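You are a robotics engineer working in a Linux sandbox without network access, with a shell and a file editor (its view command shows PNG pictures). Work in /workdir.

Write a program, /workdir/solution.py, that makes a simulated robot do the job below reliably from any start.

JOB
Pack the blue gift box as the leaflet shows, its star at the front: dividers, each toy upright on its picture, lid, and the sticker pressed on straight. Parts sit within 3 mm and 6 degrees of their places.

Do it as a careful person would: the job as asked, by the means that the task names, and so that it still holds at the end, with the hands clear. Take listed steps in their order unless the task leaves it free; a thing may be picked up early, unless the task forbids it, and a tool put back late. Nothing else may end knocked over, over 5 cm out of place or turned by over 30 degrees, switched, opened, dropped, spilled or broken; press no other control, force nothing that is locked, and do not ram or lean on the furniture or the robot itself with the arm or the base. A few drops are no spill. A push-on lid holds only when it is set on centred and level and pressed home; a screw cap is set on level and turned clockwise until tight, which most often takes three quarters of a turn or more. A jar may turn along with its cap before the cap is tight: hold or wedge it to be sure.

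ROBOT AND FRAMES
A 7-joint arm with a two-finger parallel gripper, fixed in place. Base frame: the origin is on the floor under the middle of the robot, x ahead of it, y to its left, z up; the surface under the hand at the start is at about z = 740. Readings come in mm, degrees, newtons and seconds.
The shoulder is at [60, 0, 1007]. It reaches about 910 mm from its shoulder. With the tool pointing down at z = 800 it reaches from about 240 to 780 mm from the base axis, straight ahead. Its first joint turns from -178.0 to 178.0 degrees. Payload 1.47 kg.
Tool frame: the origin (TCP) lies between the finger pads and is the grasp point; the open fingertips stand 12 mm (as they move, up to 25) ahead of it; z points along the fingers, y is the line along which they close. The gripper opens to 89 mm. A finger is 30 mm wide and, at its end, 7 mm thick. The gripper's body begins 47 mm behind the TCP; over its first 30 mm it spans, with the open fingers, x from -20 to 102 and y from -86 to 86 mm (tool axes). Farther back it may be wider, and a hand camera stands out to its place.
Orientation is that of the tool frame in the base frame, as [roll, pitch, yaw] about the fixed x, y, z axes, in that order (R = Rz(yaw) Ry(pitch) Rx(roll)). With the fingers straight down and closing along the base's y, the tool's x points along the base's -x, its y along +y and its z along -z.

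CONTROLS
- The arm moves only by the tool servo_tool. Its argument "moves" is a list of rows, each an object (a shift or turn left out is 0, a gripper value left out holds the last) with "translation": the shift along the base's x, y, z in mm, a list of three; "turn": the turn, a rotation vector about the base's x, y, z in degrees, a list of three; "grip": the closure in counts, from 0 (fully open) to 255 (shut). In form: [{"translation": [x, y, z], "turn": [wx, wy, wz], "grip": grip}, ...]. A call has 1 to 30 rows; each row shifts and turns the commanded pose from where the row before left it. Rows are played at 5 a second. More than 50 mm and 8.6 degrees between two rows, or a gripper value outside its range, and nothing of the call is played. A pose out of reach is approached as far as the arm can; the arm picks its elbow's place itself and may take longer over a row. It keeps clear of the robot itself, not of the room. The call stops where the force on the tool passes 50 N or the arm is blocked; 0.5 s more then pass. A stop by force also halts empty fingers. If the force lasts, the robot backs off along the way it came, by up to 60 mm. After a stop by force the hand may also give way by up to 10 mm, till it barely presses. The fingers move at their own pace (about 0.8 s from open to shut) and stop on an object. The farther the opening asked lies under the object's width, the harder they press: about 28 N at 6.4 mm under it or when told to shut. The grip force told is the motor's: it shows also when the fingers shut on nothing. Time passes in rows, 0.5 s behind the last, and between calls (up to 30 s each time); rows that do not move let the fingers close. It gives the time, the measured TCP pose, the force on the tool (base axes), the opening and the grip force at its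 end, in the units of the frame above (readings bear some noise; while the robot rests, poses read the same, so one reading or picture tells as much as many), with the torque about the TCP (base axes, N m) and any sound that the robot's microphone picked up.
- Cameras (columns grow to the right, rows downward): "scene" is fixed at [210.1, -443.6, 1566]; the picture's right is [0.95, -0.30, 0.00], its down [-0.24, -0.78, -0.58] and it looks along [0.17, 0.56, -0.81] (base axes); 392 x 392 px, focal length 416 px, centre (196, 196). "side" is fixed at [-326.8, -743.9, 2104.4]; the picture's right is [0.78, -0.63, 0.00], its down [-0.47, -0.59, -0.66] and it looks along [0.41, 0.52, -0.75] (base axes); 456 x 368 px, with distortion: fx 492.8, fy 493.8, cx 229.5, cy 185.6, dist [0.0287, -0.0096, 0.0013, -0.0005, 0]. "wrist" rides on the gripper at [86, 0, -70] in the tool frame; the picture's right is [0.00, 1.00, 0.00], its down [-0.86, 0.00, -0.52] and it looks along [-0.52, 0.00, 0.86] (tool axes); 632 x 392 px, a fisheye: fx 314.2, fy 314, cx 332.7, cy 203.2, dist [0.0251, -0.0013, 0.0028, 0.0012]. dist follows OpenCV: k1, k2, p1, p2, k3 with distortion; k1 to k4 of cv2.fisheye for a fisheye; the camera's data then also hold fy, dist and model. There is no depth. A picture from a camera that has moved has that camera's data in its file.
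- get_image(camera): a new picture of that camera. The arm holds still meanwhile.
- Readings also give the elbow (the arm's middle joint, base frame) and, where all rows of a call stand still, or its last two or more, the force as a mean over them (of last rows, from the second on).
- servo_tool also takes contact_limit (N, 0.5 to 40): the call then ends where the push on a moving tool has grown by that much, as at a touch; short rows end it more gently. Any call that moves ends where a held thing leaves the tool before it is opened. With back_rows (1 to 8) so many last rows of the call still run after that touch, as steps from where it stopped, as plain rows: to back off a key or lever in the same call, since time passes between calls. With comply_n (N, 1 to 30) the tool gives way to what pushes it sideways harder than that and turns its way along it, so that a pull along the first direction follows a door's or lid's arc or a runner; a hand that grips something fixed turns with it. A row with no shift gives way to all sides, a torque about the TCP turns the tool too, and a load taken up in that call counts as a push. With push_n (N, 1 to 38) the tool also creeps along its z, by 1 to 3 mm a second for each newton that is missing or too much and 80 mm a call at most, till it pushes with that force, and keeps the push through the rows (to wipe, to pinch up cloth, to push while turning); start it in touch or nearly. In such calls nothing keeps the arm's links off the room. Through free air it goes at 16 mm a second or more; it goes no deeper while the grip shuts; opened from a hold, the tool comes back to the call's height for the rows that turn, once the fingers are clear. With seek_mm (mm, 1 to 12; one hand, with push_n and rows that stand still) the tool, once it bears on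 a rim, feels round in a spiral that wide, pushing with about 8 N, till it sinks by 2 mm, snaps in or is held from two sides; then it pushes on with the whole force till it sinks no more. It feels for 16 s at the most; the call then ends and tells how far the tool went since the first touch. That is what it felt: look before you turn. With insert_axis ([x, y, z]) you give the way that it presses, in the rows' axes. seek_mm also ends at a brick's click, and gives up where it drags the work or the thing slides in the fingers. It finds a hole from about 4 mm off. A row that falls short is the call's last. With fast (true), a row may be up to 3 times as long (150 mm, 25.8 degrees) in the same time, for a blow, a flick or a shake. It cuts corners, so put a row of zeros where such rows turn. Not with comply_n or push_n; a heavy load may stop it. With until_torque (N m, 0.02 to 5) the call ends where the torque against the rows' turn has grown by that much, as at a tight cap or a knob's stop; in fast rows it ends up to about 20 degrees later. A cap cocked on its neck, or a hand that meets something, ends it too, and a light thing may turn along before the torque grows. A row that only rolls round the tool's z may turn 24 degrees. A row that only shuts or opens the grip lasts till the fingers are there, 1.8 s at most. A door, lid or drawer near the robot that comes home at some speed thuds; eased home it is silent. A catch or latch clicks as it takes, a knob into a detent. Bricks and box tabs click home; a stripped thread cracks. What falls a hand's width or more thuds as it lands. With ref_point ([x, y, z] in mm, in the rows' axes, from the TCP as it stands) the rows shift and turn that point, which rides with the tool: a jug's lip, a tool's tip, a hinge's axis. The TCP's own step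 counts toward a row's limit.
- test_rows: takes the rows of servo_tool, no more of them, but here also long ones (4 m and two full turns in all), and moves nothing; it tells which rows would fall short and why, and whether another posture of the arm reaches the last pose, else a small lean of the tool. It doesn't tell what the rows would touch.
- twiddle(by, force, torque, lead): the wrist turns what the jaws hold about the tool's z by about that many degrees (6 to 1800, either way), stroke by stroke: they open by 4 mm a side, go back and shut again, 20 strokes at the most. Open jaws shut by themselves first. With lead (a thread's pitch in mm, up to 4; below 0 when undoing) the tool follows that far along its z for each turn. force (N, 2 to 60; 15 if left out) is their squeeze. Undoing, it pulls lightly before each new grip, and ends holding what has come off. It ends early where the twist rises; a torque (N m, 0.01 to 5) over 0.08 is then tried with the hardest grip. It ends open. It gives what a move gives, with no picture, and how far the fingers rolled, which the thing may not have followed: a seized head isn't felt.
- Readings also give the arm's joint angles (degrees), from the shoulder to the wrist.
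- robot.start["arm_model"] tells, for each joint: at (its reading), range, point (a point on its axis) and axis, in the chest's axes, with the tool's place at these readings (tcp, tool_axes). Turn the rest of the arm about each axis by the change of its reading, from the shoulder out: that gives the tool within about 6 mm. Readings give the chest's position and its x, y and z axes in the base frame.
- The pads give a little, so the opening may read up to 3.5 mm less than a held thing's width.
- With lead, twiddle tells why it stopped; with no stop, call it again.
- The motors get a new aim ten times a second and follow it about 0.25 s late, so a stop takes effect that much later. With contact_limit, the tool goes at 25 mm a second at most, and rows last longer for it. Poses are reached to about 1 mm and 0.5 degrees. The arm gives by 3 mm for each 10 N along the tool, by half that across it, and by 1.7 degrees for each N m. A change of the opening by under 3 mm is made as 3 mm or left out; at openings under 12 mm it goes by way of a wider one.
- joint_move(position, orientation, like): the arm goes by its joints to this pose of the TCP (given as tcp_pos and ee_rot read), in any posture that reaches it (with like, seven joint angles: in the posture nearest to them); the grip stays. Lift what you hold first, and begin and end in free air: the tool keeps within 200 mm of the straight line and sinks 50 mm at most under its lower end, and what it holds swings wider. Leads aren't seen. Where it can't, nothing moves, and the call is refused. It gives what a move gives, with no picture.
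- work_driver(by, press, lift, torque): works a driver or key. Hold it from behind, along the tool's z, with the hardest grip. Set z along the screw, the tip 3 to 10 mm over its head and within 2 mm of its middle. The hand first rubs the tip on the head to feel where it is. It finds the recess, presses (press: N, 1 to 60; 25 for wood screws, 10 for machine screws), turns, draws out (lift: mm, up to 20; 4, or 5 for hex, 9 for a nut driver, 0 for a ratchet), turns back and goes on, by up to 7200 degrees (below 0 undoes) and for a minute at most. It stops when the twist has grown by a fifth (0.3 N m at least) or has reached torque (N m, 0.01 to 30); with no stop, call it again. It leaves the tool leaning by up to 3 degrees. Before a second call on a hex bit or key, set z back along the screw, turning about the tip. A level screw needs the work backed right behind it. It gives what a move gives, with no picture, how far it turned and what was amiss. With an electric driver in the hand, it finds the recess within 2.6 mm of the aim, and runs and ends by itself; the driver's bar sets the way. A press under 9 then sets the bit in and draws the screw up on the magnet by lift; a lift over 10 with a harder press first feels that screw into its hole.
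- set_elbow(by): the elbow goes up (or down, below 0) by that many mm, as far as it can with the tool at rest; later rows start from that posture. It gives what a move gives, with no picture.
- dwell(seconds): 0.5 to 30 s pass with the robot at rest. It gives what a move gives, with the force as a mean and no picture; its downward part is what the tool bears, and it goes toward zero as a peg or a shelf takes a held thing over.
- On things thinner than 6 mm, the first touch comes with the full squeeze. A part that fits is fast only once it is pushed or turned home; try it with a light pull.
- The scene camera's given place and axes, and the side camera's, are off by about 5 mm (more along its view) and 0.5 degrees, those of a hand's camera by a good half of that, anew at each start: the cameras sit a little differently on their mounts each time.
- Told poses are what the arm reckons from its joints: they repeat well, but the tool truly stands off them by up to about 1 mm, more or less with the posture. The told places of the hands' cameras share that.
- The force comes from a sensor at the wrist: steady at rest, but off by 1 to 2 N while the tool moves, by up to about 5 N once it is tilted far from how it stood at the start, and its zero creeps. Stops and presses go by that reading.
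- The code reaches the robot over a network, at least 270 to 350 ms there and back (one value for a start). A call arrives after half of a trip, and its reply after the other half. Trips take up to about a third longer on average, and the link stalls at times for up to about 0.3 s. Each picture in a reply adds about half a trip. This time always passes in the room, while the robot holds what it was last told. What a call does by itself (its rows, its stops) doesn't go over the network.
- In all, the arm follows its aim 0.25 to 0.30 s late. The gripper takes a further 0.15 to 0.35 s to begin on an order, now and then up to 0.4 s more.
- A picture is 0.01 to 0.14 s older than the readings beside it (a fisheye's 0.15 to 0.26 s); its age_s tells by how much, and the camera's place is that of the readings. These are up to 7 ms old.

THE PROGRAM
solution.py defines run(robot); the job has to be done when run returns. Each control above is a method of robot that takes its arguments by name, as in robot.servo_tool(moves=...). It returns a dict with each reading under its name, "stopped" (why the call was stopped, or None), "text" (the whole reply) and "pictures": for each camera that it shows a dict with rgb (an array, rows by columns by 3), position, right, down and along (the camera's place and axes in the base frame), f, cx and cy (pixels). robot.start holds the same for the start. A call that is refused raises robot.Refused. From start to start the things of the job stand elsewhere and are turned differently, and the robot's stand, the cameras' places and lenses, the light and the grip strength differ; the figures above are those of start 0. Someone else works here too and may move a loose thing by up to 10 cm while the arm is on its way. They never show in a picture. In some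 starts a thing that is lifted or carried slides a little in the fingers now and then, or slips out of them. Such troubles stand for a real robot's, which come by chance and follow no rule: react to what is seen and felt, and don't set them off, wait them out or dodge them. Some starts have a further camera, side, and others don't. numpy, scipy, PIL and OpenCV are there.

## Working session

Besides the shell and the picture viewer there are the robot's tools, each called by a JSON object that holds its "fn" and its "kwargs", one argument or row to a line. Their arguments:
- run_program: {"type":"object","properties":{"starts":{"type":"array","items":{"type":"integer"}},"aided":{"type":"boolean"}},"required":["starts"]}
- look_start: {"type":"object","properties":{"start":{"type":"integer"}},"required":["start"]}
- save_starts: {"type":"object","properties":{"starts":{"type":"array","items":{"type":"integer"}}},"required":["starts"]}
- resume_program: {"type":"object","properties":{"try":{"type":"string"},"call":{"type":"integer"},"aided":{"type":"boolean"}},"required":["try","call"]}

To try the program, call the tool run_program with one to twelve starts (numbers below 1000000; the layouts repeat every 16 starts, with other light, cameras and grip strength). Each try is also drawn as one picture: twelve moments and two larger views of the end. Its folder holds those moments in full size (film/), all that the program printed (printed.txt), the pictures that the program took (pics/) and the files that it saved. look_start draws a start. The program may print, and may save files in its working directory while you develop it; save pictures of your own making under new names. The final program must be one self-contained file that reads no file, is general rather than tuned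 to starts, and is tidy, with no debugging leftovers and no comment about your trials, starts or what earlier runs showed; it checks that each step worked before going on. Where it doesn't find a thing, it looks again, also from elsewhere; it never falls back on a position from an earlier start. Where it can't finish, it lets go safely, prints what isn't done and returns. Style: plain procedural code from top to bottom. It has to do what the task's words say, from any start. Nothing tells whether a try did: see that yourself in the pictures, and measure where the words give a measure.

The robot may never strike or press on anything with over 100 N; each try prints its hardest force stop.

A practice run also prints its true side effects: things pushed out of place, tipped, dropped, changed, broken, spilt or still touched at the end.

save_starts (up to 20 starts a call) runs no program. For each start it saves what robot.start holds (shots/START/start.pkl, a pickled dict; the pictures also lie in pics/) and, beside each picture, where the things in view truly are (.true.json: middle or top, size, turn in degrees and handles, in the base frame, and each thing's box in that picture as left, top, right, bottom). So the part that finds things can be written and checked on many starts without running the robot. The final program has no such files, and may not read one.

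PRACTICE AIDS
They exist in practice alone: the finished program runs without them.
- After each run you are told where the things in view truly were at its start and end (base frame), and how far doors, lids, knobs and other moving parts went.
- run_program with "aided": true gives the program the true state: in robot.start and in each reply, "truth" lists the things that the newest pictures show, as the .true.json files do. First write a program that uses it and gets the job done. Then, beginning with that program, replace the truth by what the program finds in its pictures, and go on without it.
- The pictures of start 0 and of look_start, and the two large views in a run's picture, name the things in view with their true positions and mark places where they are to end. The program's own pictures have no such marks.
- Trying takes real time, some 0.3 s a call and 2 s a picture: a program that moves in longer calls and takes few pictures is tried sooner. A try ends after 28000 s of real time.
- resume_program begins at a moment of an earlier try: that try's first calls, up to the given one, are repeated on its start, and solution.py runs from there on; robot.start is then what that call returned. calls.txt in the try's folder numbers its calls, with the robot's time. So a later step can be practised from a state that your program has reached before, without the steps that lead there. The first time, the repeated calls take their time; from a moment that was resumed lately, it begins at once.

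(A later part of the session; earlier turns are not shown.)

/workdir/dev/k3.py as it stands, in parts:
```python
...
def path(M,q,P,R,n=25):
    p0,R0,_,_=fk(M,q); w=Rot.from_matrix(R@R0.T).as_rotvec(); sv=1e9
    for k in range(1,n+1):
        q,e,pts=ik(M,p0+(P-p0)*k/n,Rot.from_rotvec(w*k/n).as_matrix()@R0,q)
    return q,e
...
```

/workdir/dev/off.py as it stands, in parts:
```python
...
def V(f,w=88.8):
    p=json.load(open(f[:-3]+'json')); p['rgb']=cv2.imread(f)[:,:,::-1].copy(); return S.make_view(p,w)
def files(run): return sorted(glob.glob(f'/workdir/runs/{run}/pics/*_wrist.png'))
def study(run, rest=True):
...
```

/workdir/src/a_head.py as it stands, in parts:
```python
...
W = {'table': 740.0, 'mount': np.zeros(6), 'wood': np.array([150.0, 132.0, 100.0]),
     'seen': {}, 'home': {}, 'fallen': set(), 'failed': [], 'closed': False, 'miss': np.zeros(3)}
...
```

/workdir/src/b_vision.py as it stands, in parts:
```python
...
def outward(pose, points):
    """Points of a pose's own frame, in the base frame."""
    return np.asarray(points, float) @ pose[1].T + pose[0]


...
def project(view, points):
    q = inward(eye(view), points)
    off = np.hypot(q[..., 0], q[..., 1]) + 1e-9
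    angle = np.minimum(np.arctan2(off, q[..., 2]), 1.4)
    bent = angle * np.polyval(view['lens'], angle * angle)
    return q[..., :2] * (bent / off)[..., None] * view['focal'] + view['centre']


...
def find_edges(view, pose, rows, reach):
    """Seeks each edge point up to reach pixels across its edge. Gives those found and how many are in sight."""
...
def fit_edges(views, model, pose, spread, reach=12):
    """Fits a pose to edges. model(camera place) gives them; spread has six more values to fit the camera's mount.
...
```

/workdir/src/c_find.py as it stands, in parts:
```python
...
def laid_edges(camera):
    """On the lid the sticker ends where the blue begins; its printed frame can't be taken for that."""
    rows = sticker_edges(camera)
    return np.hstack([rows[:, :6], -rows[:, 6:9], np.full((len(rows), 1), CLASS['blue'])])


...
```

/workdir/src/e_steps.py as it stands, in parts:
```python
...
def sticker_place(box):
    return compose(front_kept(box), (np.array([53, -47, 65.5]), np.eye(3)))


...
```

View /workdir/v/t2.png

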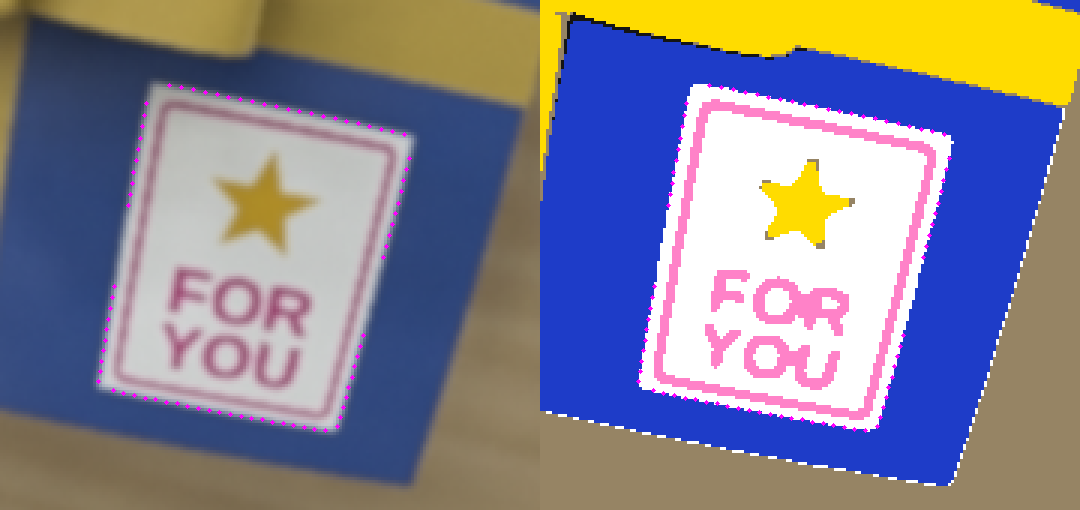

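View /workdir/v/t.png

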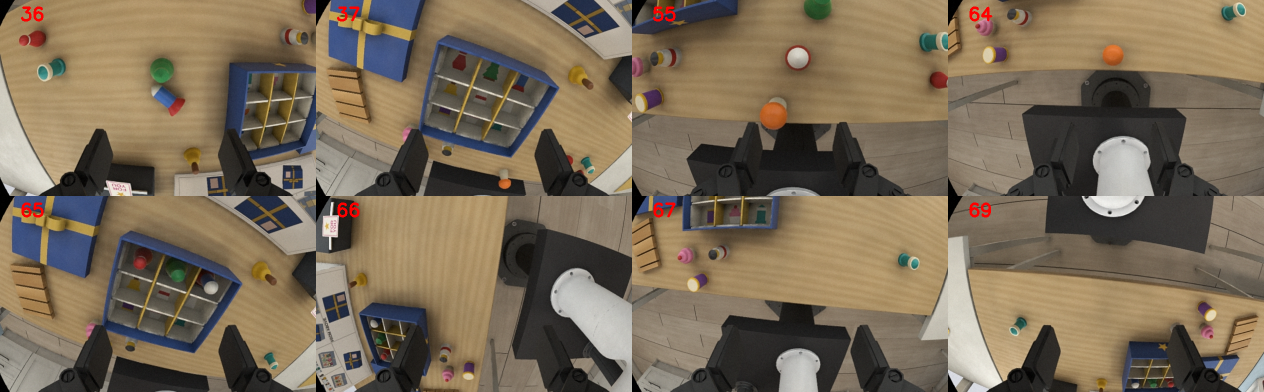

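```bash
cd /workdir && sed -n '/^def obstacles/,/^def effort/p' src/e_plan.py | grep -v '^$'; grep -n "^def " src/e_plan.py src/f_mend.py src/c_loose.py | cut -d: -f3 | tr '\n' ' '; grep -n "^FOOTPRINTS" -A5 src/a_head.py; grep -n "take(robot\|seize(robot" src/*.py | cut -c1-140; sed -n '/^def free_spots/,/^def [a-z_]*(.*):$/p;/^def spots/,/^def [a-z_]*(.*):$/p' src/*.py | head -30
cat > dev/b71.py <<'EOF'
import sys; sys.path.insert(0,'/workdir/dev')
from off import *
for run in sys.argv[1:]:
    study(run,False); W['closed']=True; fs=files(run); v=V(fs[-1])
    best=None
    for dx in (-8,0,8):
        for dy in (0,10):
            b=W['seen']['box']; r=S.fit_edges([v],S.box_edges,(b[0]+[dx,dy,0],b[1]),S.STANDING,20)
            if best is None or r[1]>best[1]: best=r
    place=S.sticker_place(best[0]); p,q=S.fit_edges([v],S.laid_edges,place,S.STANDING,16)
    rows=S.laid_edges(0); pts,pix,nor,n=S.find_edges(v,p,rows,3); e=((S.project(v,S.outward(p,pts))-pix)*nor).sum(1)
    sx=abs(pts[:,0])>21.9; print(run,'%.2f'%best[1],'q %.2f'%q,'px out: sides %.2f ends %.2f'%(e[sx].mean(),e[~sx].mean()),flush=True)
EOF
(python3 dev/b71.py 117_start1070 117_start1071 117_start1073 117_start1074 115_start1062 & python3 dev/b71.py 117_start1075 117_start1076 117_start1077 115_start1064 115_start1067; wait)
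```

```text
def obstacles(kind, near):
    """Points on what stands about a place, apart from the thing of this kind, from its upper outlines down."""
    shapes = {'box': np.vstack([frame_marks(88, 79) + 62 * UP, frame_marks(85, 76) + 62 * UP,
                                frame_marks(82, 73) + 40 * UP]),
              'lid': np.vstack([frame_marks(45, 10) + 44 * UP, grid(range(-91, 92, 13), range(-81, 82, 9), (22,))]),
              'sticker': np.vstack([frame_marks(22, 28), grid(range(-56, 57, 14), range(-3, 108, 11))]),
              'leaflet': np.vstack([grid(range(-230, 231, 20), (0.3 * z - 150,), (z,)) for z in range(50, 301, 50)]),
              **{name: frame_marks(length / 2, 1.5) for name, (length, _, _) in DIVIDERS.items()},
              **{name: toy_rings(name)[0][1:, ::2].reshape(-1, 3) for name in TOYS}}
    rack = grid(range(-48, 49, 12), (-17, -6, 6, 17), (-23,))
    tops = np.vstack([outward(pose, shapes[name]) for name, pose in W['seen'].items() if name != kind]
                     + [outward(pose, rack) for name, pose in W['home'].items() if name in DIVIDERS])
    distances = np.linalg.norm((tops - near)[:, :2], axis=1)
    points = np.vstack([tops[distances < (45 if drop % 12 else 130 if drop else 400)] - drop * UP
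                        for drop in range(0, 60, 3)])
    return points[points[:, 2] > W['table'] + 4]
def clearance(tool, opening, points):
    """How far the hand at a pose stays from the points; below zero where they are in its way."""
    x, y, z = inward(tool, points).T
    tip, half = tip_reach(opening), opening / 2
    parts = ((0, 15, half + 7, tip), (0, 15, half + 11.5, tip - 17), (0, 16, half + 17, tip - 38),
             (0, 18, half + 28, tip - 48), (41, 61, 60 + 0.6 * half, -47), (0, 46, 46, -77))
    gaps = np.array([[abs(x - middle) - long, abs(y) - wide, z - front] for middle, long, wide, front in parts])
    return (np.linalg.norm(np.maximum(gaps, 0), axis=1) + np.minimum(gaps.max(1), 0)).min()
def effort(tool):
def obstacles(kind, near) def clearance(tool, opening, points) def effort(tool) def awkwardness(tool, opening, around) def steep_enough(axes) def backed(tool, distance) def tip_height(tool, opening) def kept_above(tool, opening, level) def bite(tool, width, points) def toy_width(kind, low, high) def toy_grasp(kind, pose) def toy_holds(kind, pose) def snug_hold(kind, pose, around) def scoop(edge, along, twist, side, pitch) def divider_holds(kind, pose) def best_hold(kind, holds, around) def likely_places(views, kind) def close_up(robot, kind, place) def search(robot, kind) def set_down(robot, tool, wider, asides=(0,)) def put_back(robot) def toy_rest(kind) def shift_toy(robot, kind, pose) def right_toy(robot, kind, pose) def drag(robot, kind, pose) def lay_on_rim(robot, kind) def right_divider(robot, kind, pose) def right_lid(robot, kind, pose) def recover(robot, kind) def any_toy_pose(views, kind, place) def hunt(views, terms, near, wobble) def other_edge(divider) def slot_contrast(views, kind, pose) def stamp(view, points, size) def divider_face(kind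, step) def without_lookalikes(view, kind) def face_share(views, kind, pose) def any_divider_pose(views, kind, place) def any_lid_pose(views, kind, place) def on_table(place) def any_pose(views, kind, place) 65:FOOTPRINTS = {'box': (88, 79), 'lid': (92, 83), 'sticker': (20, 20), 'leaflet': (200, 150),
66-              **dict.fromkeys(DIVIDERS, (90, 8))}
67-
68-# Spreads of a fit (shift and turn in the thing's own axes) for a thing that stands on something level.
69-STANDING = (15, 15, 0, 0, 0, 8)
70-# How far the hand can pitch before more than its fingertips touch the table.
src/e_steps.py:138:def seize(robot, kind, pose, path, narrowest):
src/e_steps.py:154:def take(robot, kind, pose, path, narrowest):
src/e_steps.py:155:    seize(robot, kind, pose, path, narrowest)
src/e_steps.py:283:    take(robot, kind, *from_above(pose[0], divider_grasp(pose)), 1.5)
src/e_steps.py:339:    take(robot, kind, *from_above(W['seen'][kind][0], grasp), 6)
src/e_steps.py:384:    take(robot, 'lid', *from_above(pose[0], lid_grasp(pose)), 12)
src/f_mend.py:101:    take(robot, kind, pose, path, 6)
src/f_mend.py:177:    take(robot, kind, gripped, path, 1.5)
src/f_mend.py:194:    take(robot, kind, pose, [backed(grasp, 28), grasp], 12)
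117_start1070 0.98 q 0.50 px out: sides 0.93 ends 0.95
117_start1075 0.98 q 0.77 px out: sides 0.62 ends 0.74
117_start1071 0.99 q 1.00 px out: sides 0.53 ends 0.56
117_start1076 0.99 q 0.74 px out: sides 0.71 ends 0.79
117_start1073 0.99 q 1.00 px out: sides 0.37 ends 0.45
117_start1077 0.98 q 1.00 px out: sides 0.58 ends 0.60
117_start1074 0.92 q 0.94 px out: sides 0.62 ends 0.67
115_start1064 0.98 q 1.00 px out: sides 0.56 ends 0.66
115_start1062 0.99 q 1.00 px out: sides 0.52 ends 0.50
115_start1067 0.99 q 1.00 px out: sides 0.46 ends 0.48
```

```bash
cd /workdir && ls && wc -l src/*.py && grep -n "def " src/c_loose.py src/e_steps.py src/e_plan.py src/f_mend.py src/f_main.py
```

```text
__pycache__
common_x.py
dev
ex1.py
ex2.py
ex3.py
ex4.py
ex5.py
ex6.py
ex7.py
final_fallback1.py
final_fallback2.py
final_v3.py
final_v4.py
final_v5.py
final_v6.py
final_v7.py
final_v8.py
mk.sh
mont.py
pics
runs
shots
solution.py
src
src_bak1
src_bak10
src_bak2
src_bak3
src_bak4
src_bak5
src_bak6
src_bak7
src_bak8
src_bak9
start0
truth_tab.py
v
   85 src/a_head.py
  377 src/b_vision.py
  252 src/c_find.py
  153 src/c_loose.py
  185 src/d_move.py
  190 src/e_plan.py
  512 src/e_steps.py
   38 src/f_main.py
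  210 src/f_mend.py
 2002 total
src/c_loose.py:5:def any_toy_pose(views, kind, place):
src/c_loose.py:12:    def rated(poses, spot):
src/c_loose.py:29:def hunt(views, terms, near, wobble):
src/c_loose.py:34:    def worth(x):
src/c_loose.py:62:def other_edge(divider):
src/c_loose.py:66:def slot_contrast(views, kind, pose):
src/c_loose.py:68:    def shown(view, heights):
src/c_loose.py:78:def stamp(view, points, size):
src/c_loose.py:85:def divider_face(kind, step):
src/c_loose.py:90:def without_lookalikes(view, kind):
src/c_loose.py:109:def face_share(views, kind, pose):
src/c_loose.py:121:def any_divider_pose(views, kind, place):
src/c_loose.py:136:def any_lid_pose(views, kind, place):
src/c_loose.py:142:def on_table(place):
src/c_loose.py:149:def any_pose(views, kind, place):
src/e_steps.py:5:def survey(robot, radius, side):
src/e_steps.py:12:def views_about(robot, place, height):
src/e_steps.py:17:def outlooks(robot, kind):
src/e_steps.py:25:def footprints(kind):
src/e_steps.py:31:def guesses(robot, kind):
src/e_steps.py:44:def locate(robot, kind, stand, opening):
src/e_steps.py:60:def study_table(robot):
src/e_steps.py:88:def front_kept(box):
src/e_steps.py:93:def keep_box(box):
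src/e_steps.py:100:def find_box(robot):
src/e_steps.py:104:def box_stayed(view):
src/e_steps.py:113:def holds(robot, check, *arguments):
src/e_steps.py:121:def in_box(x, y, z, yaw):
src/e_steps.py:130:def from_above(place, grasp):
src/e_steps.py:138:def seize(robot, kind, pose, path, narrowest):
src/e_steps.py:154:def take(robot, kind, pose, path, narrowest):
src/e_steps.py:160:def let_go(robot, wider):
src/e_steps.py:167:def sink(robot, pose):
src/e_steps.py:174:def free_hand(robot, for_good):
src/e_steps.py:187:def leave_here(robot):
src/e_steps.py:195:def goal(place):
src/e_steps.py:200:def measure_load(view):
src/e_steps.py:209:def line_up(robot, place, hover):
src/e_steps.py:225:def press(robot, place, yaw, force, hover):
src/e_steps.py:239:def divider_grasp(pose):
src/e_steps.py:243:def slip_between_walls(robot, place):
src/e_steps.py:247:    def dipped(gap, height, slope):
src/e_steps.py:255:def divider_seated(robot, kind, place):
src/e_steps.py:262:def slide_down(robot, place):
src/e_steps.py:278:def fit_divider(robot, kind):
src/e_steps.py:299:def find_toy(robot, kind):
src/e_steps.py:301:    def stand(guess):
src/e_steps.py:312:def toy_place(kind):
src/e_steps.py:321:def check_toy(robot, kind):
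src/e_steps.py:331:def pack_toy(robot, kind):
src/e_steps.py:355:def lid_grasp(pose):
src/e_steps.py:365:def lid_seated(robot):
src/e_steps.py:372:def press_lid(robot):
src/e_steps.py:376:def close_lid(robot):
src/e_steps.py:402:def pinch(frame, along, height, lean):
src/e_steps.py:407:def sticker_place(box):
src/e_steps.py:411:def over_feeder(sticker):
src/e_steps.py:413:    def strain(flip):
src/e_steps.py:422:def peel_sticker(robot):
src/e_steps.py:440:def rolling_out(frame):
src/e_steps.py:447:def lead_to_place(robot):
src/e_steps.py:463:def roll_out(robot):
src/e_steps.py:480:def lay_sticker(robot):
src/e_steps.py:495:def find_sticker(robot):
src/e_steps.py:504:def press_sticker(robot):
src/e_plan.py:5:def obstacles(kind, near):
src/e_plan.py:23:def clearance(tool, opening, points):
src/e_plan.py:33:def effort(tool):
src/e_plan.py:41:def awkwardness(tool, opening, around):
src/e_plan.py:47:def steep_enough(axes):
src/e_plan.py:51:def backed(tool, distance):
src/e_plan.py:56:def tip_height(tool, opening):
src/e_plan.py:61:def kept_above(tool, opening, level):
src/e_plan.py:65:def bite(tool, width, points):
src/e_plan.py:71:def toy_width(kind, low, high):
src/e_plan.py:75:def toy_grasp(kind, pose):
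src/e_plan.py:93:def toy_holds(kind, pose):
src/e_plan.py:120:def snug_hold(kind, pose, around):
src/e_plan.py:125:    def rated(values):
src/e_plan.py:153:def scoop(edge, along, twist, side, pitch):
src/e_plan.py:161:def divider_holds(kind, pose):
src/e_plan.py:185:def best_hold(kind, holds, around):
src/f_mend.py:5:def likely_places(views, kind):
src/f_mend.py:17:def close_up(robot, kind, place):
src/f_mend.py:27:def search(robot, kind):
src/f_mend.py:44:def set_down(robot, tool, wider, asides=(0,)):
src/f_mend.py:59:def put_back(robot):
src/f_mend.py:69:def toy_rest(kind):
src/f_mend.py:93:def shift_toy(robot, kind, pose):
src/f_mend.py:106:def right_toy(robot, kind, pose):
src/f_mend.py:117:def drag(robot, kind, pose):
src/f_mend.py:122:    def in_the_way(distance):
src/f_mend.py:142:def lay_on_rim(robot, kind):
src/f_mend.py:164:def right_divider(robot, kind, pose):
src/f_mend.py:185:def right_lid(robot, kind, pose):
src/f_mend.py:199:def recover(robot, kind):
src/f_main.py:5:def persist(robot, step, *arguments):
src/f_main.py:19:def run(robot):
```

```bash
cd /workdir && cat src/e_steps.py
```

```text
# ---------------------------------------------------------------- finding things

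def survey(robot, radius, side):
    """Pictures all round the front of the robot, looking along the arc to one side."""
    open_to(robot, 89)
    angles = sorted(range(-40, 111, 30), reverse=bool(bearing(ARM['pose'][0]) > 35))
    return [look_from(robot, (polar(angle, radius, 315), pointing(angle + 90 * side, -10))) for angle in angles]


def views_about(robot, place, height):
    open_to(robot, 89)
    return [look_from(robot, overhead(place, height, offset, -8)) for offset in (90, 180, -90, 0)]


def outlooks(robot, kind):
    """Ever wider sets of pictures: about the place where a thing was last seen, then of the whole table."""
    yield views_about(robot, W['seen'][kind][0], 320) if kind in W['seen'] else W['survey']
    for radius, side in ((430, -1), (560, 1)):
        W['survey'] = survey(robot, radius, side)
        yield W['survey']


def footprints(kind):
    """The ground that other things cover, where kind is not to be sought."""
    return [(pose, FOOTPRINTS[name]) for name, pose in W['seen'].items() if name in FOOTPRINTS and name != kind
            and not (name in DIVIDERS and within_box(pose[0]))]


def guesses(robot, kind):
    """Places to try for a thing: where it was last seen, then what more and more pictures show."""
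    if kind in W['seen'] and kind not in W['fallen']:
        yield W['seen'][kind]
    elif kind in DIVIDERS and kind in W['home']:
        yield W['home'][kind]
    if kind in ('box', 'sticker'):
        for views in outlooks(robot, kind):
            yield from [pose for pose, _ in seek(views, kind, footprints(kind))[:2]]
    else:
        yield recover(robot, kind)


def locate(robot, kind, stand, opening):
    """Finds a thing and ends with the hand at stand(pose) above it. Gives its pose as seen from there, and the view."""
    for pose in guesses(robot, kind):
        open_to(robot, opening)
        for _ in range(3):
            guess = pose
            view = look_from(robot, stand(guess))
            pose = refit(view, kind, guess)
            if pose is None:
                break
            if np.less_equal(apart(pose, guess), (6, 4)).all():
                W['fallen'].discard(kind)
                return pose, view
    raise Trouble(f'the {kind} was not found')


def study_table(robot):
    """Finds everything. The box is measured from all sides and felt, and with it the camera's mount."""
    W['survey'] = survey(robot, 430, -1)
    for box in guesses(robot, 'box'):
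        views = [look_from(robot, overhead(box[0], *stand)) for stand in
                 ((260, -60, 0), (230, -90, -30), (260, -180, 0), (340, -180, 0), (330, -270, -30), (260, -300, 0))]
        box, agreement = fit_edges(views, box_edges, box, (15, 15, 5, 0, 0, 5, 4, 4, 4, 0.4, 0.4, 0.4), 16)
        W['mount'] = np.zeros(6)
        if agreement > 0.75:
            floor = press(robot, outward(box, (0, 0, 4)), heading(box[1][:, 0]), 4, 80)
            again = refit(look_from(robot, overhead(box[0], 260, -180, 0)), 'box', box)
            require(abs(floor) < 8 and again and apart(again, box)[0] < 10, 'the floor of the box was not felt')
            box, _ = fit_edges(views, box_edges, raised(box, floor), (15, 15, 0, 0, 0, 5, 4, 4, 4, 0.4, 0.4, 0.4), 16)
            W['table'] = box[0][2]
            W['seen']['box'], W['cells'] = read_floor(views + W['survey'], box)
            break
    require('box' in W['seen'], 'the box was not found')
    W['seen']['leaflet'] = nudged(scan(views + W['survey'], 'leaflet', 1)[0][0], 150 * np.eye(6)[1])
    for kind in ['lid', 'sticker', *TOYS, *DIVIDERS]:
        found = seek(W['survey'] + (views if kind in TOYS else []), kind, footprints(kind))
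        if not found and len(W['survey']) < 12:
            W['survey'] += survey(robot, 560, 1)
            found = seek(W['survey'], kind, footprints(kind))
        if found:
            W['seen'][kind] = W['home'][kind] = ranked(
                (pose, score - max(np.linalg.norm(pose[0] - box[0]) - 500, 0) / 1000) for pose, score in found)[0][0]


def front_kept(box):
    """A new pose of the box, with the front that is nearest to the last one."""
    return box[0], box[1] @ about_z(180 * (box[1][:, 0] @ W['seen']['box'][1][:, 0] < 0))


def keep_box(box):
    """Notes a new pose of the box. What is packed goes along."""
    shift = compose(front_kept(box), inverse(W['seen']['box']))
    packed = {kind: compose(shift, pose) for kind, pose in W['seen'].items() if within_box(pose[0])}
    W['seen'].update(packed, box=front_kept(box))


def find_box(robot):
    keep_box(locate(robot, 'box', lambda box: overhead(box[0], 250, -180, 0), 89)[0])


def box_stayed(view):
    """Notes the box's pose in a view. True where it is about where it was."""
    last = W['seen']['box']
    box = refit(view, 'box', last)
    if box:
        keep_box(box)
    return bool(box) and apart(box, last)[0] < 5


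def holds(robot, check, *arguments):
    """Makes a check by touch. Where it fails the box may have been moved, so that is found anew for a second one."""
    if check(robot, *arguments):
        return True
    find_box(robot)
    return check(robot, *arguments)


def in_box(x, y, z, yaw):
    """A place in the box's frame, turned by yaw or its opposite, whichever suits the arm."""
    box = W['seen']['box']
    front = heading(box[1][:, 0])
    return np.array([x, y, z], float), about_z(easy_yaw(outward(box, (x, y, z)), front + yaw) - front)


# ---------------------------------------------------------------- taking and placing

def from_above(place, grasp):
    """For an upright thing at a place: its pose once the fingers have squared it, and the path to the grasp."""
    across = grasp[1][:, 1]
    along = unit(np.cross(across, UP))
    place = place - across * (across @ (place - grasp[0]))
    return (place, np.array([along, across, np.cross(along, across)]).T), [raised(grasp, 28), grasp]


def seize(robot, kind, pose, path, narrowest):
    """Goes along a path and grips the thing, which then has this pose."""
    opening = ARM['width']
    travel(robot, raised(path[0], 32))
    move(robot, path[0])
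    W['failed'].append(path[1])
    if not follow(robot, path[1:], 5, contact_limit=6):
        near = apart(ARM['pose'], path[-1])[0] < 4.5
        move(robot, raised(ARM['aim'], 1.5) if near else path[0], 10)
        require(near, f'the fingers met something at the {kind}')
    grip(robot, 0)
    require(narrowest < ARM['width'] < opening - 1, f'the fingers missed the {kind}')
    W['failed'].clear()
    LOAD.update(kind=kind, narrowest=narrowest, source=ARM['aim'], held=compose(inverse(ARM['aim']), pose))


def take(robot, kind, pose, path, narrowest):
    seize(robot, kind, pose, path, narrowest)
    lift(robot, 30, 8)
    lift(robot, 52, 20)


def let_go(robot, wider):
    LOAD.clear()
    open_to(robot, ARM['width'] + wider)
    lift(robot, 28, 10)
    lift(robot, 50)


def sink(robot, pose):
    """Lowers the tool to a pose and on until it bears. Gives how far above the pose it stopped."""
    if move(robot, raised(pose, 6), 3, contact_limit=5):
        move(robot, raised(pose, -6), 1.5, contact_limit=5)
    return ARM['pose'][0][2] - pose[0][2]


def free_hand(robot, for_good):
    """Sets a load down where it was taken, and leaves the hand above the things. It keeps the sticker for a new try."""
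    if LOAD.get('kind') == 'sticker' and not for_good:
        lift(robot, 60, 5)
        return
    if LOAD:
        source = LOAD['source']
        lift(robot, max(source[0][2] + 75 - ARM['pose'][0][2], 0), 15)
        travel(robot, raised(source, 75))
        sink(robot, source)
    let_go(robot, 10)


def leave_here(robot):
    """Lowers any load where the hand stands, until it bears, and lets go."""
    if LOAD:
        give_up_load()
        lift(robot, W['table'] - ARM['pose'][0][2], 4, contact_limit=5)
    let_go(robot, 10)


def goal(place):
    """The tool pose that has the load at a place in the box's frame."""
    return compose(compose(W['seen']['box'], place), inverse(LOAD['held']))


def measure_load(view):
    """Corrects the pose of the load in the tool's frame."""
    if LOAD['kind'] not in TOYS:
        spread = (6, 2, 6, 4, 4, 3) if LOAD['kind'] == 'lid' else (6, 1, 0, 0, 0, 0)
        pose = refit(view, LOAD['kind'], compose(view['tool'], LOAD['held']), spread, 24)
        if pose:
            LOAD['held'] = compose(inverse(view['tool']), pose)


def line_up(robot, place, hover):
    """Hovers above a place in the box's frame, and measures from there the load and, unless that hides it, the box."""
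    for _ in range(4):
        before = goal(place)
        view = look_from(robot, raised(before, hover))
        measure_load(view)
        box = W['seen']['box'] if LOAD['kind'] == 'lid' else refit(view, 'box', W['seen']['box'])
        if box is None:
            find_box(robot)
        else:
            keep_box(box)
            if apart(goal(place), before)[0] < 12:
                return
    raise Trouble('the box would not stay in place')


def press(robot, place, yaw, force, hover):
    """Presses on a place with the shut fingertips, from a height and back. Gives how far above it they stopped."""
    pose = tips_at(place, pointing(easy_yaw(place, yaw)), 0)
    open_to(robot, 0)
    travel(robot, raised(pose, hover))
    if move(robot, raised(pose, 3), 5, contact_limit=force):
        move(robot, raised(pose, -4 - force * 0.35), 1, contact_limit=force)
    height = ARM['pose'][0][2] - pose[0][2]
    lift(robot, hover - height)
    return height


# ---------------------------------------------------------------- dividers

def divider_grasp(pose):
    return tips_at(pose[0] - 16.5 * UP, pointing(easy_yaw(pose[0], heading(pose[1][:, 0])), -12), 3)


def slip_between_walls(robot, place):
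    """Dips the divider's near end into the box, leads it to the wall and levels it. True where it is inside."""
    corner = np.array([-DIVIDERS[LOAD['kind']][0] / 2, 0, -36])

    def dipped(gap, height, slope):
        axes = turn([0, -slope, 0])
        return goal(compose(place, (corner + [gap, 0, height] - axes @ corner, axes)))

    move(robot, dipped(2.5, 66, 4))
    return follow(robot, [dipped(2.5, 50, 4), dipped(-0.7, 50, 4), dipped(-1.9, 50, 0)], 1.5, contact_limit=5)


def divider_seated(robot, kind, place):
    """Presses near both ends of a divider's place. True where its top edge is felt there."""
    top = compose(W['seen']['box'], place)
    spots = outward(top, grid((27 - DIVIDERS[kind][0] / 2, DIVIDERS[kind][0] / 2 - 27), (0,)))
    return max(abs(press(robot, spot, heading(top[1][:, 0]), 6, 45)) for spot in spots) < 3


def slide_down(robot, place):
    """Lowers the divider from between the walls into its guides. True where it went down."""
    for aside, slid in ((0, 7), (0, 11), (0.8, 12), (-0.8, 16)):
        view = look(robot)
        measure_load(view)
        if not box_stayed(view):
            break
        aim = goal(nudged(place, np.array([0, aside, 0, 0, 0, 0])))
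        move(robot, raised(aim, 43), 3, contact_limit=5)
        height = sink(robot, aim)
        if height < slid:
            return True
        lift(robot, 50 - height, 5)
    return False


def fit_divider(robot, kind):
    pose, _ = locate(robot, kind, lambda guess: raised(divider_grasp(guess), 90), 20)
    W['seen'][kind] = pose
    if abs(pose[0][2] - W['table'] - 41) < 0.5 and not within_box(pose[0]):
        W['home'][kind] = pose
    take(robot, kind, *from_above(pose[0], divider_grasp(pose)), 1.5)
    x, y, yaw = DIVIDERS[kind][2]
    place = in_box(x, y, 40, yaw)
    for _ in range(3):
        line_up(robot, place, 92)
        if slip_between_walls(robot, place) and slide_down(robot, place):
            W['seen'][kind] = compose(W['seen']['box'], place)
            let_go(robot, 10)
            require(holds(robot, divider_seated, kind, place), f'the {kind} is not down in its guides')
            return
        lift(robot, 40, 10)
    raise Trouble(f'the {kind} would not go in')


# ---------------------------------------------------------------- toys

def find_toy(robot, kind):
    """Looks straight down on a toy. Gives the way from where it stands to its place in the box."""
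    def stand(guess):
        tool = camera_at(guess[0], 210, pointing(heading(toy_grasp(kind, guess)[0][1][:, 1]) - 90, -15))
        return tool if stretch(tool) < 638 else camera_at(guess[0], 210, pointing(bearing(guess[0]) + 150, -15))

    pose, view = locate(robot, kind, stand, 60)
    if within_box(pose[0]) and not box_stayed(view):
        find_box(robot)
    W['seen'][kind] = pose
    return outward(W['seen']['box'], (*W['cells'][kind], 30)) - pose[0]


def toy_place(kind):
    """A toy's place in the box. The fingers close along a wall, and in a corner they lean away from the other."""
    x, y = W['cells'][kind]
    place = in_box(x, y, 30, 0 if 76 - abs(y) > 85 - abs(x) else 90)
    lean = np.clip(toy_width(kind, GRIP_HEIGHT.get(kind, 37.5), 52) / 2 - 10.5, 0, 5) if x and y else 0
    axes = turn([0, -np.sign(x) * lean, 0])
    return place[0] - 26 * UP + 26 * axes[:, 2], axes @ place[1]


def check_toy(robot, kind):
    """Looks at a toy that was let go in its cell. A small miss, in the tool's axes, shifts the aim from then on."""
    W['seen'][kind] = compose(W['seen']['box'], (np.array([*W['cells'][kind], 30]), np.eye(3)))
    tool = pointing(heading(ARM['aim'][1][:, 1]) - 90)
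    way = find_toy(robot, kind)
    if np.linalg.norm(way) < 4:
        W['miss'] -= 0.3 * way @ tool
    require(np.linalg.norm(way) < 2.3, f'the {kind} is not on its picture')


def pack_toy(robot, kind):
    if np.linalg.norm(find_toy(robot, kind)) < 2.3:
        return
    grasp, opening = toy_grasp(kind, W['seen'][kind])
    if clearance(grasp, opening, obstacles(kind, grasp[0])) < 1:
        shift_toy(robot, kind, W['seen'][kind])
        raise Trouble(f'the {kind} stood too close to something')
    open_to(robot, opening)
    take(robot, kind, *from_above(W['seen'][kind][0], grasp), 6)
    LOAD['held'] = LOAD['held'][0] + W['miss'], LOAD['held'][1]
    place = toy_place(kind)
    for _ in range(2):
        line_up(robot, place, 85)
        move(robot, raised(goal(place), 62))
        height = sink(robot, goal(place))
        if height < 16:
            let_go(robot, 8)
            return check_toy(robot, kind)
        lift(robot, 70 - height, 10)
    raise Trouble(f'the {kind} would not go in')


# ---------------------------------------------------------------- lid

def lid_grasp(pose):
    """The grasp across the bow's knot, leaning as far as the arm's reach needs."""
    yaw = easy_yaw(pose[0], heading(pose[1][:, 0]))
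    for pitch in range(0, -36, -5):
        grasp = tips_at(outward(pose, (0, 0, 25.5 + 15 * np.sin(np.radians(-pitch)))), pointing(yaw, pitch), 19)
        if stretch(raised(grasp, 30)) < 638:
            break
    return grasp


def lid_seated(robot):
    """Presses on the bow's knot, harder if need be. True where the lid is right down."""
    box = W['seen']['box']
    knot = outward(box, (0, 0, 83))
    return any(abs(press(robot, knot, heading(box[1][:, 0]), force, 35)) < 1.5 for force in (20, 36))


def press_lid(robot):
    require(holds(robot, lid_seated), 'the lid is not right down')


def close_lid(robot):
    if 'lid' in W['fallen']:
        recover(robot, 'lid')
        for kind in W['cells']:
            persist(robot, pack_toy, kind)
    find_box(robot)
    pose, _ = locate(robot, 'lid', lambda guess: raised(lid_grasp(guess), 110), 36)
    W['seen']['lid'] = W['home']['lid'] = pose
    take(robot, 'lid', *from_above(pose[0], lid_grasp(pose)), 12)
    place = in_box(0, 0, 43, 0)
    for aside in ((0, 0), (0, 0), (1, 1), (-1, -1), (1, -1), (-1, 1)):
        line_up(robot, place, 60)
        aim = goal(nudged(place, np.array([*aside, 0, 0, 0, 0])))
        move(robot, raised(aim, 30))
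        height = sink(robot, aim)
        if height < 15:
            let_go(robot, 16)
            del W['seen']['lid']
            W['closed'] = True
            return
        lift(robot, 35 - height, 10)
    raise Trouble('the lid would not go on')


# ---------------------------------------------------------------- sticker

def pinch(frame, along, height, lean):
    """A tool pose with the fingertips over a frame's y axis, their faces across it, leaning to point along it."""
    return compose(frame, tips_at(np.array([0, along, height]), turn([lean, 0, 0]) @ pointing(W['flip']), 3))


def sticker_place(box):
    return compose(front_kept(box), (np.array([53, -47, 65.5]), np.eye(3)))


def over_feeder(sticker):
    """A stand above the sticker, with the hand that way round in which its last joint suits the feeder and the lid."""
    def strain(flip):
        at_feeder, at_lid = (abs(roll((pose[0], pose[1] @ pointing(flip))))
                             for pose in (sticker, sticker_place(W['seen']['box'])))
        return max(at_feeder, at_lid - 30)

    W['flip'] = min((0, 180), key=strain)
    return pinch(sticker, -10, 85, 0)


def peel_sticker(robot):
    """Scoops the overhanging end up on one finger, pinches it and peels the sticker off its feeder."""
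    sticker, _ = locate(robot, 'sticker', over_feeder, 32)
    W['seen']['sticker'] = sticker
    open_to(robot, 18)
    move(robot, pinch(sticker, -38, 40, 42))
    require(move(robot, pinch(sticker, -38, -2, 42), 5, contact_limit=8), 'the hand met something at the feeder')
    follow(robot, [pinch(sticker, -15.6, -2, 42), pinch(sticker, -13, 4, 42)], 2)
    # A force stop would halt the fingers half way.
    for _ in range(2):
        open_to(robot, 0)
    move(robot, pinch(sticker, -21, 36, 42), 3)
    move(robot, pinch(sticker, -21, 70, 42), 10)
    unfold(robot, pinch(sticker, -40, 140, 10))
    require(refit(look(robot), 'sticker', sticker, STANDING, 8) is None, 'the sticker stayed on its feeder')
    LOAD.update(kind='sticker', narrowest=-1, source=pinch(sticker, 20, 20, 10), held=(42 * UP, np.eye(3)))


def rolling_out(frame):
    """Tool poses that lay the hanging sticker down while its free edge stays in place. The fingers end upright."""
    stages = np.radians([(80, 80, 10), (65, 70, 10), (45, 58, 10), (20, 41, 10), (0, 28, 5), (0, -5, 0)])
    return [pinch(frame, 27.7 - 18.7 * np.cos(slopes).sum() - 8.5 * np.sin(lean), 8.5 + 18.7 * np.sin(slopes).sum(),
                  np.degrees(lean)) for *slopes, lean in stages]


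def lead_to_place(robot):
    """Slides the sticker sideways to its place while only its free edge touches. Gives the frame to lay it in."""
    for _ in range(4):
        view = look(robot)
        require(box_stayed(view), 'the box would not stay in place')
        place = sticker_place(W['seen']['box'])
        seen = refit(view, 'free end', nudged(place, 28 * np.eye(6)[1]), (6, 6, 0, 15, 0, 1), 24)
        require(seen, 'the sticker does not bend onto the lid')
        miss, hand = inward(place, [seen[0], ARM['aim'][0]])[:, 0]
        frame = outward(place, (hand - miss, 0, 0)), place[1]
        if abs(miss) < 1:
            break
        move(robot, rolling_out(frame)[3], 1, contact_limit=3)
    return frame


def roll_out(robot):
    """Lays the sticker flat and looks. Where it is off its place, peels it back and lays it anew."""
    aim = np.zeros(6)
    for left in (2, 1, 0):
        path = rolling_out(nudged(lead_to_place(robot), aim))
        follow(robot, path[3:], 2, contact_limit=3)
        view = look(robot)
        box_stayed(view)
        place = sticker_place(W['seen']['box'])
        seen = refit(view, 'flat end', place, (6, 6, 0, 0, 0, 3), 20)
        if not left or seen is None or apart(seen, place)[0] < 2.2:
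            return
        aim[1] -= inward(place, seen[0])[1] / 2
        follow(robot, path[::-1] + [raised(path[0], 6)], 2)
        follow(robot, rolling_out(place)[:4], 2, contact_limit=3)


def lay_sticker(robot):
    """Rolls the sticker out on the lid. One finger presses it on before the other comes off its glue."""
    if not LOAD:
        peel_sticker(robot)
    keep_box(locate(robot, 'box', lambda box: raised(rolling_out(sticker_place(box))[0], 35), 0)[0])
    path = rolling_out(sticker_place(W['seen']['box']))
    move(robot, raised(path[0], 6))
    follow(robot, path[:4], 2, contact_limit=3)
    roll_out(robot)
    LOAD.clear()
    grip(robot, 13)
    lift(robot, -18, 1, contact_limit=6)
    let_go(robot, 37)


def find_sticker(robot):
    """Looks down on the closed box. Gives the sticker's pose."""
    box, view = locate(robot, 'box', lambda guess: overhead(sticker_place(guess)[0], 220, -180, -15), 89)
    keep_box(box)
    sticker = refit(view, 'laid', sticker_place(box))
    require(sticker, 'the sticker is not on the lid')
    return sticker


def press_sticker(robot):
    """Presses the sticker on all over, and tries the lid once more."""
    before = find_sticker(robot)
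    for spot in outward(before, grid((-7, 7), (20, 7, -7, -20))):
        require(abs(press(robot, spot, heading(before[1][:, 0]), 12, 25)) < 3, 'the sticker was not felt')
    press_lid(robot)
    after = find_sticker(robot)
    require(apart(before, after)[0] < 12, 'the box moved under the fingers')
    return np.less(apart(after, sticker_place(W['seen']['box'])), (3, 6)).all()
```

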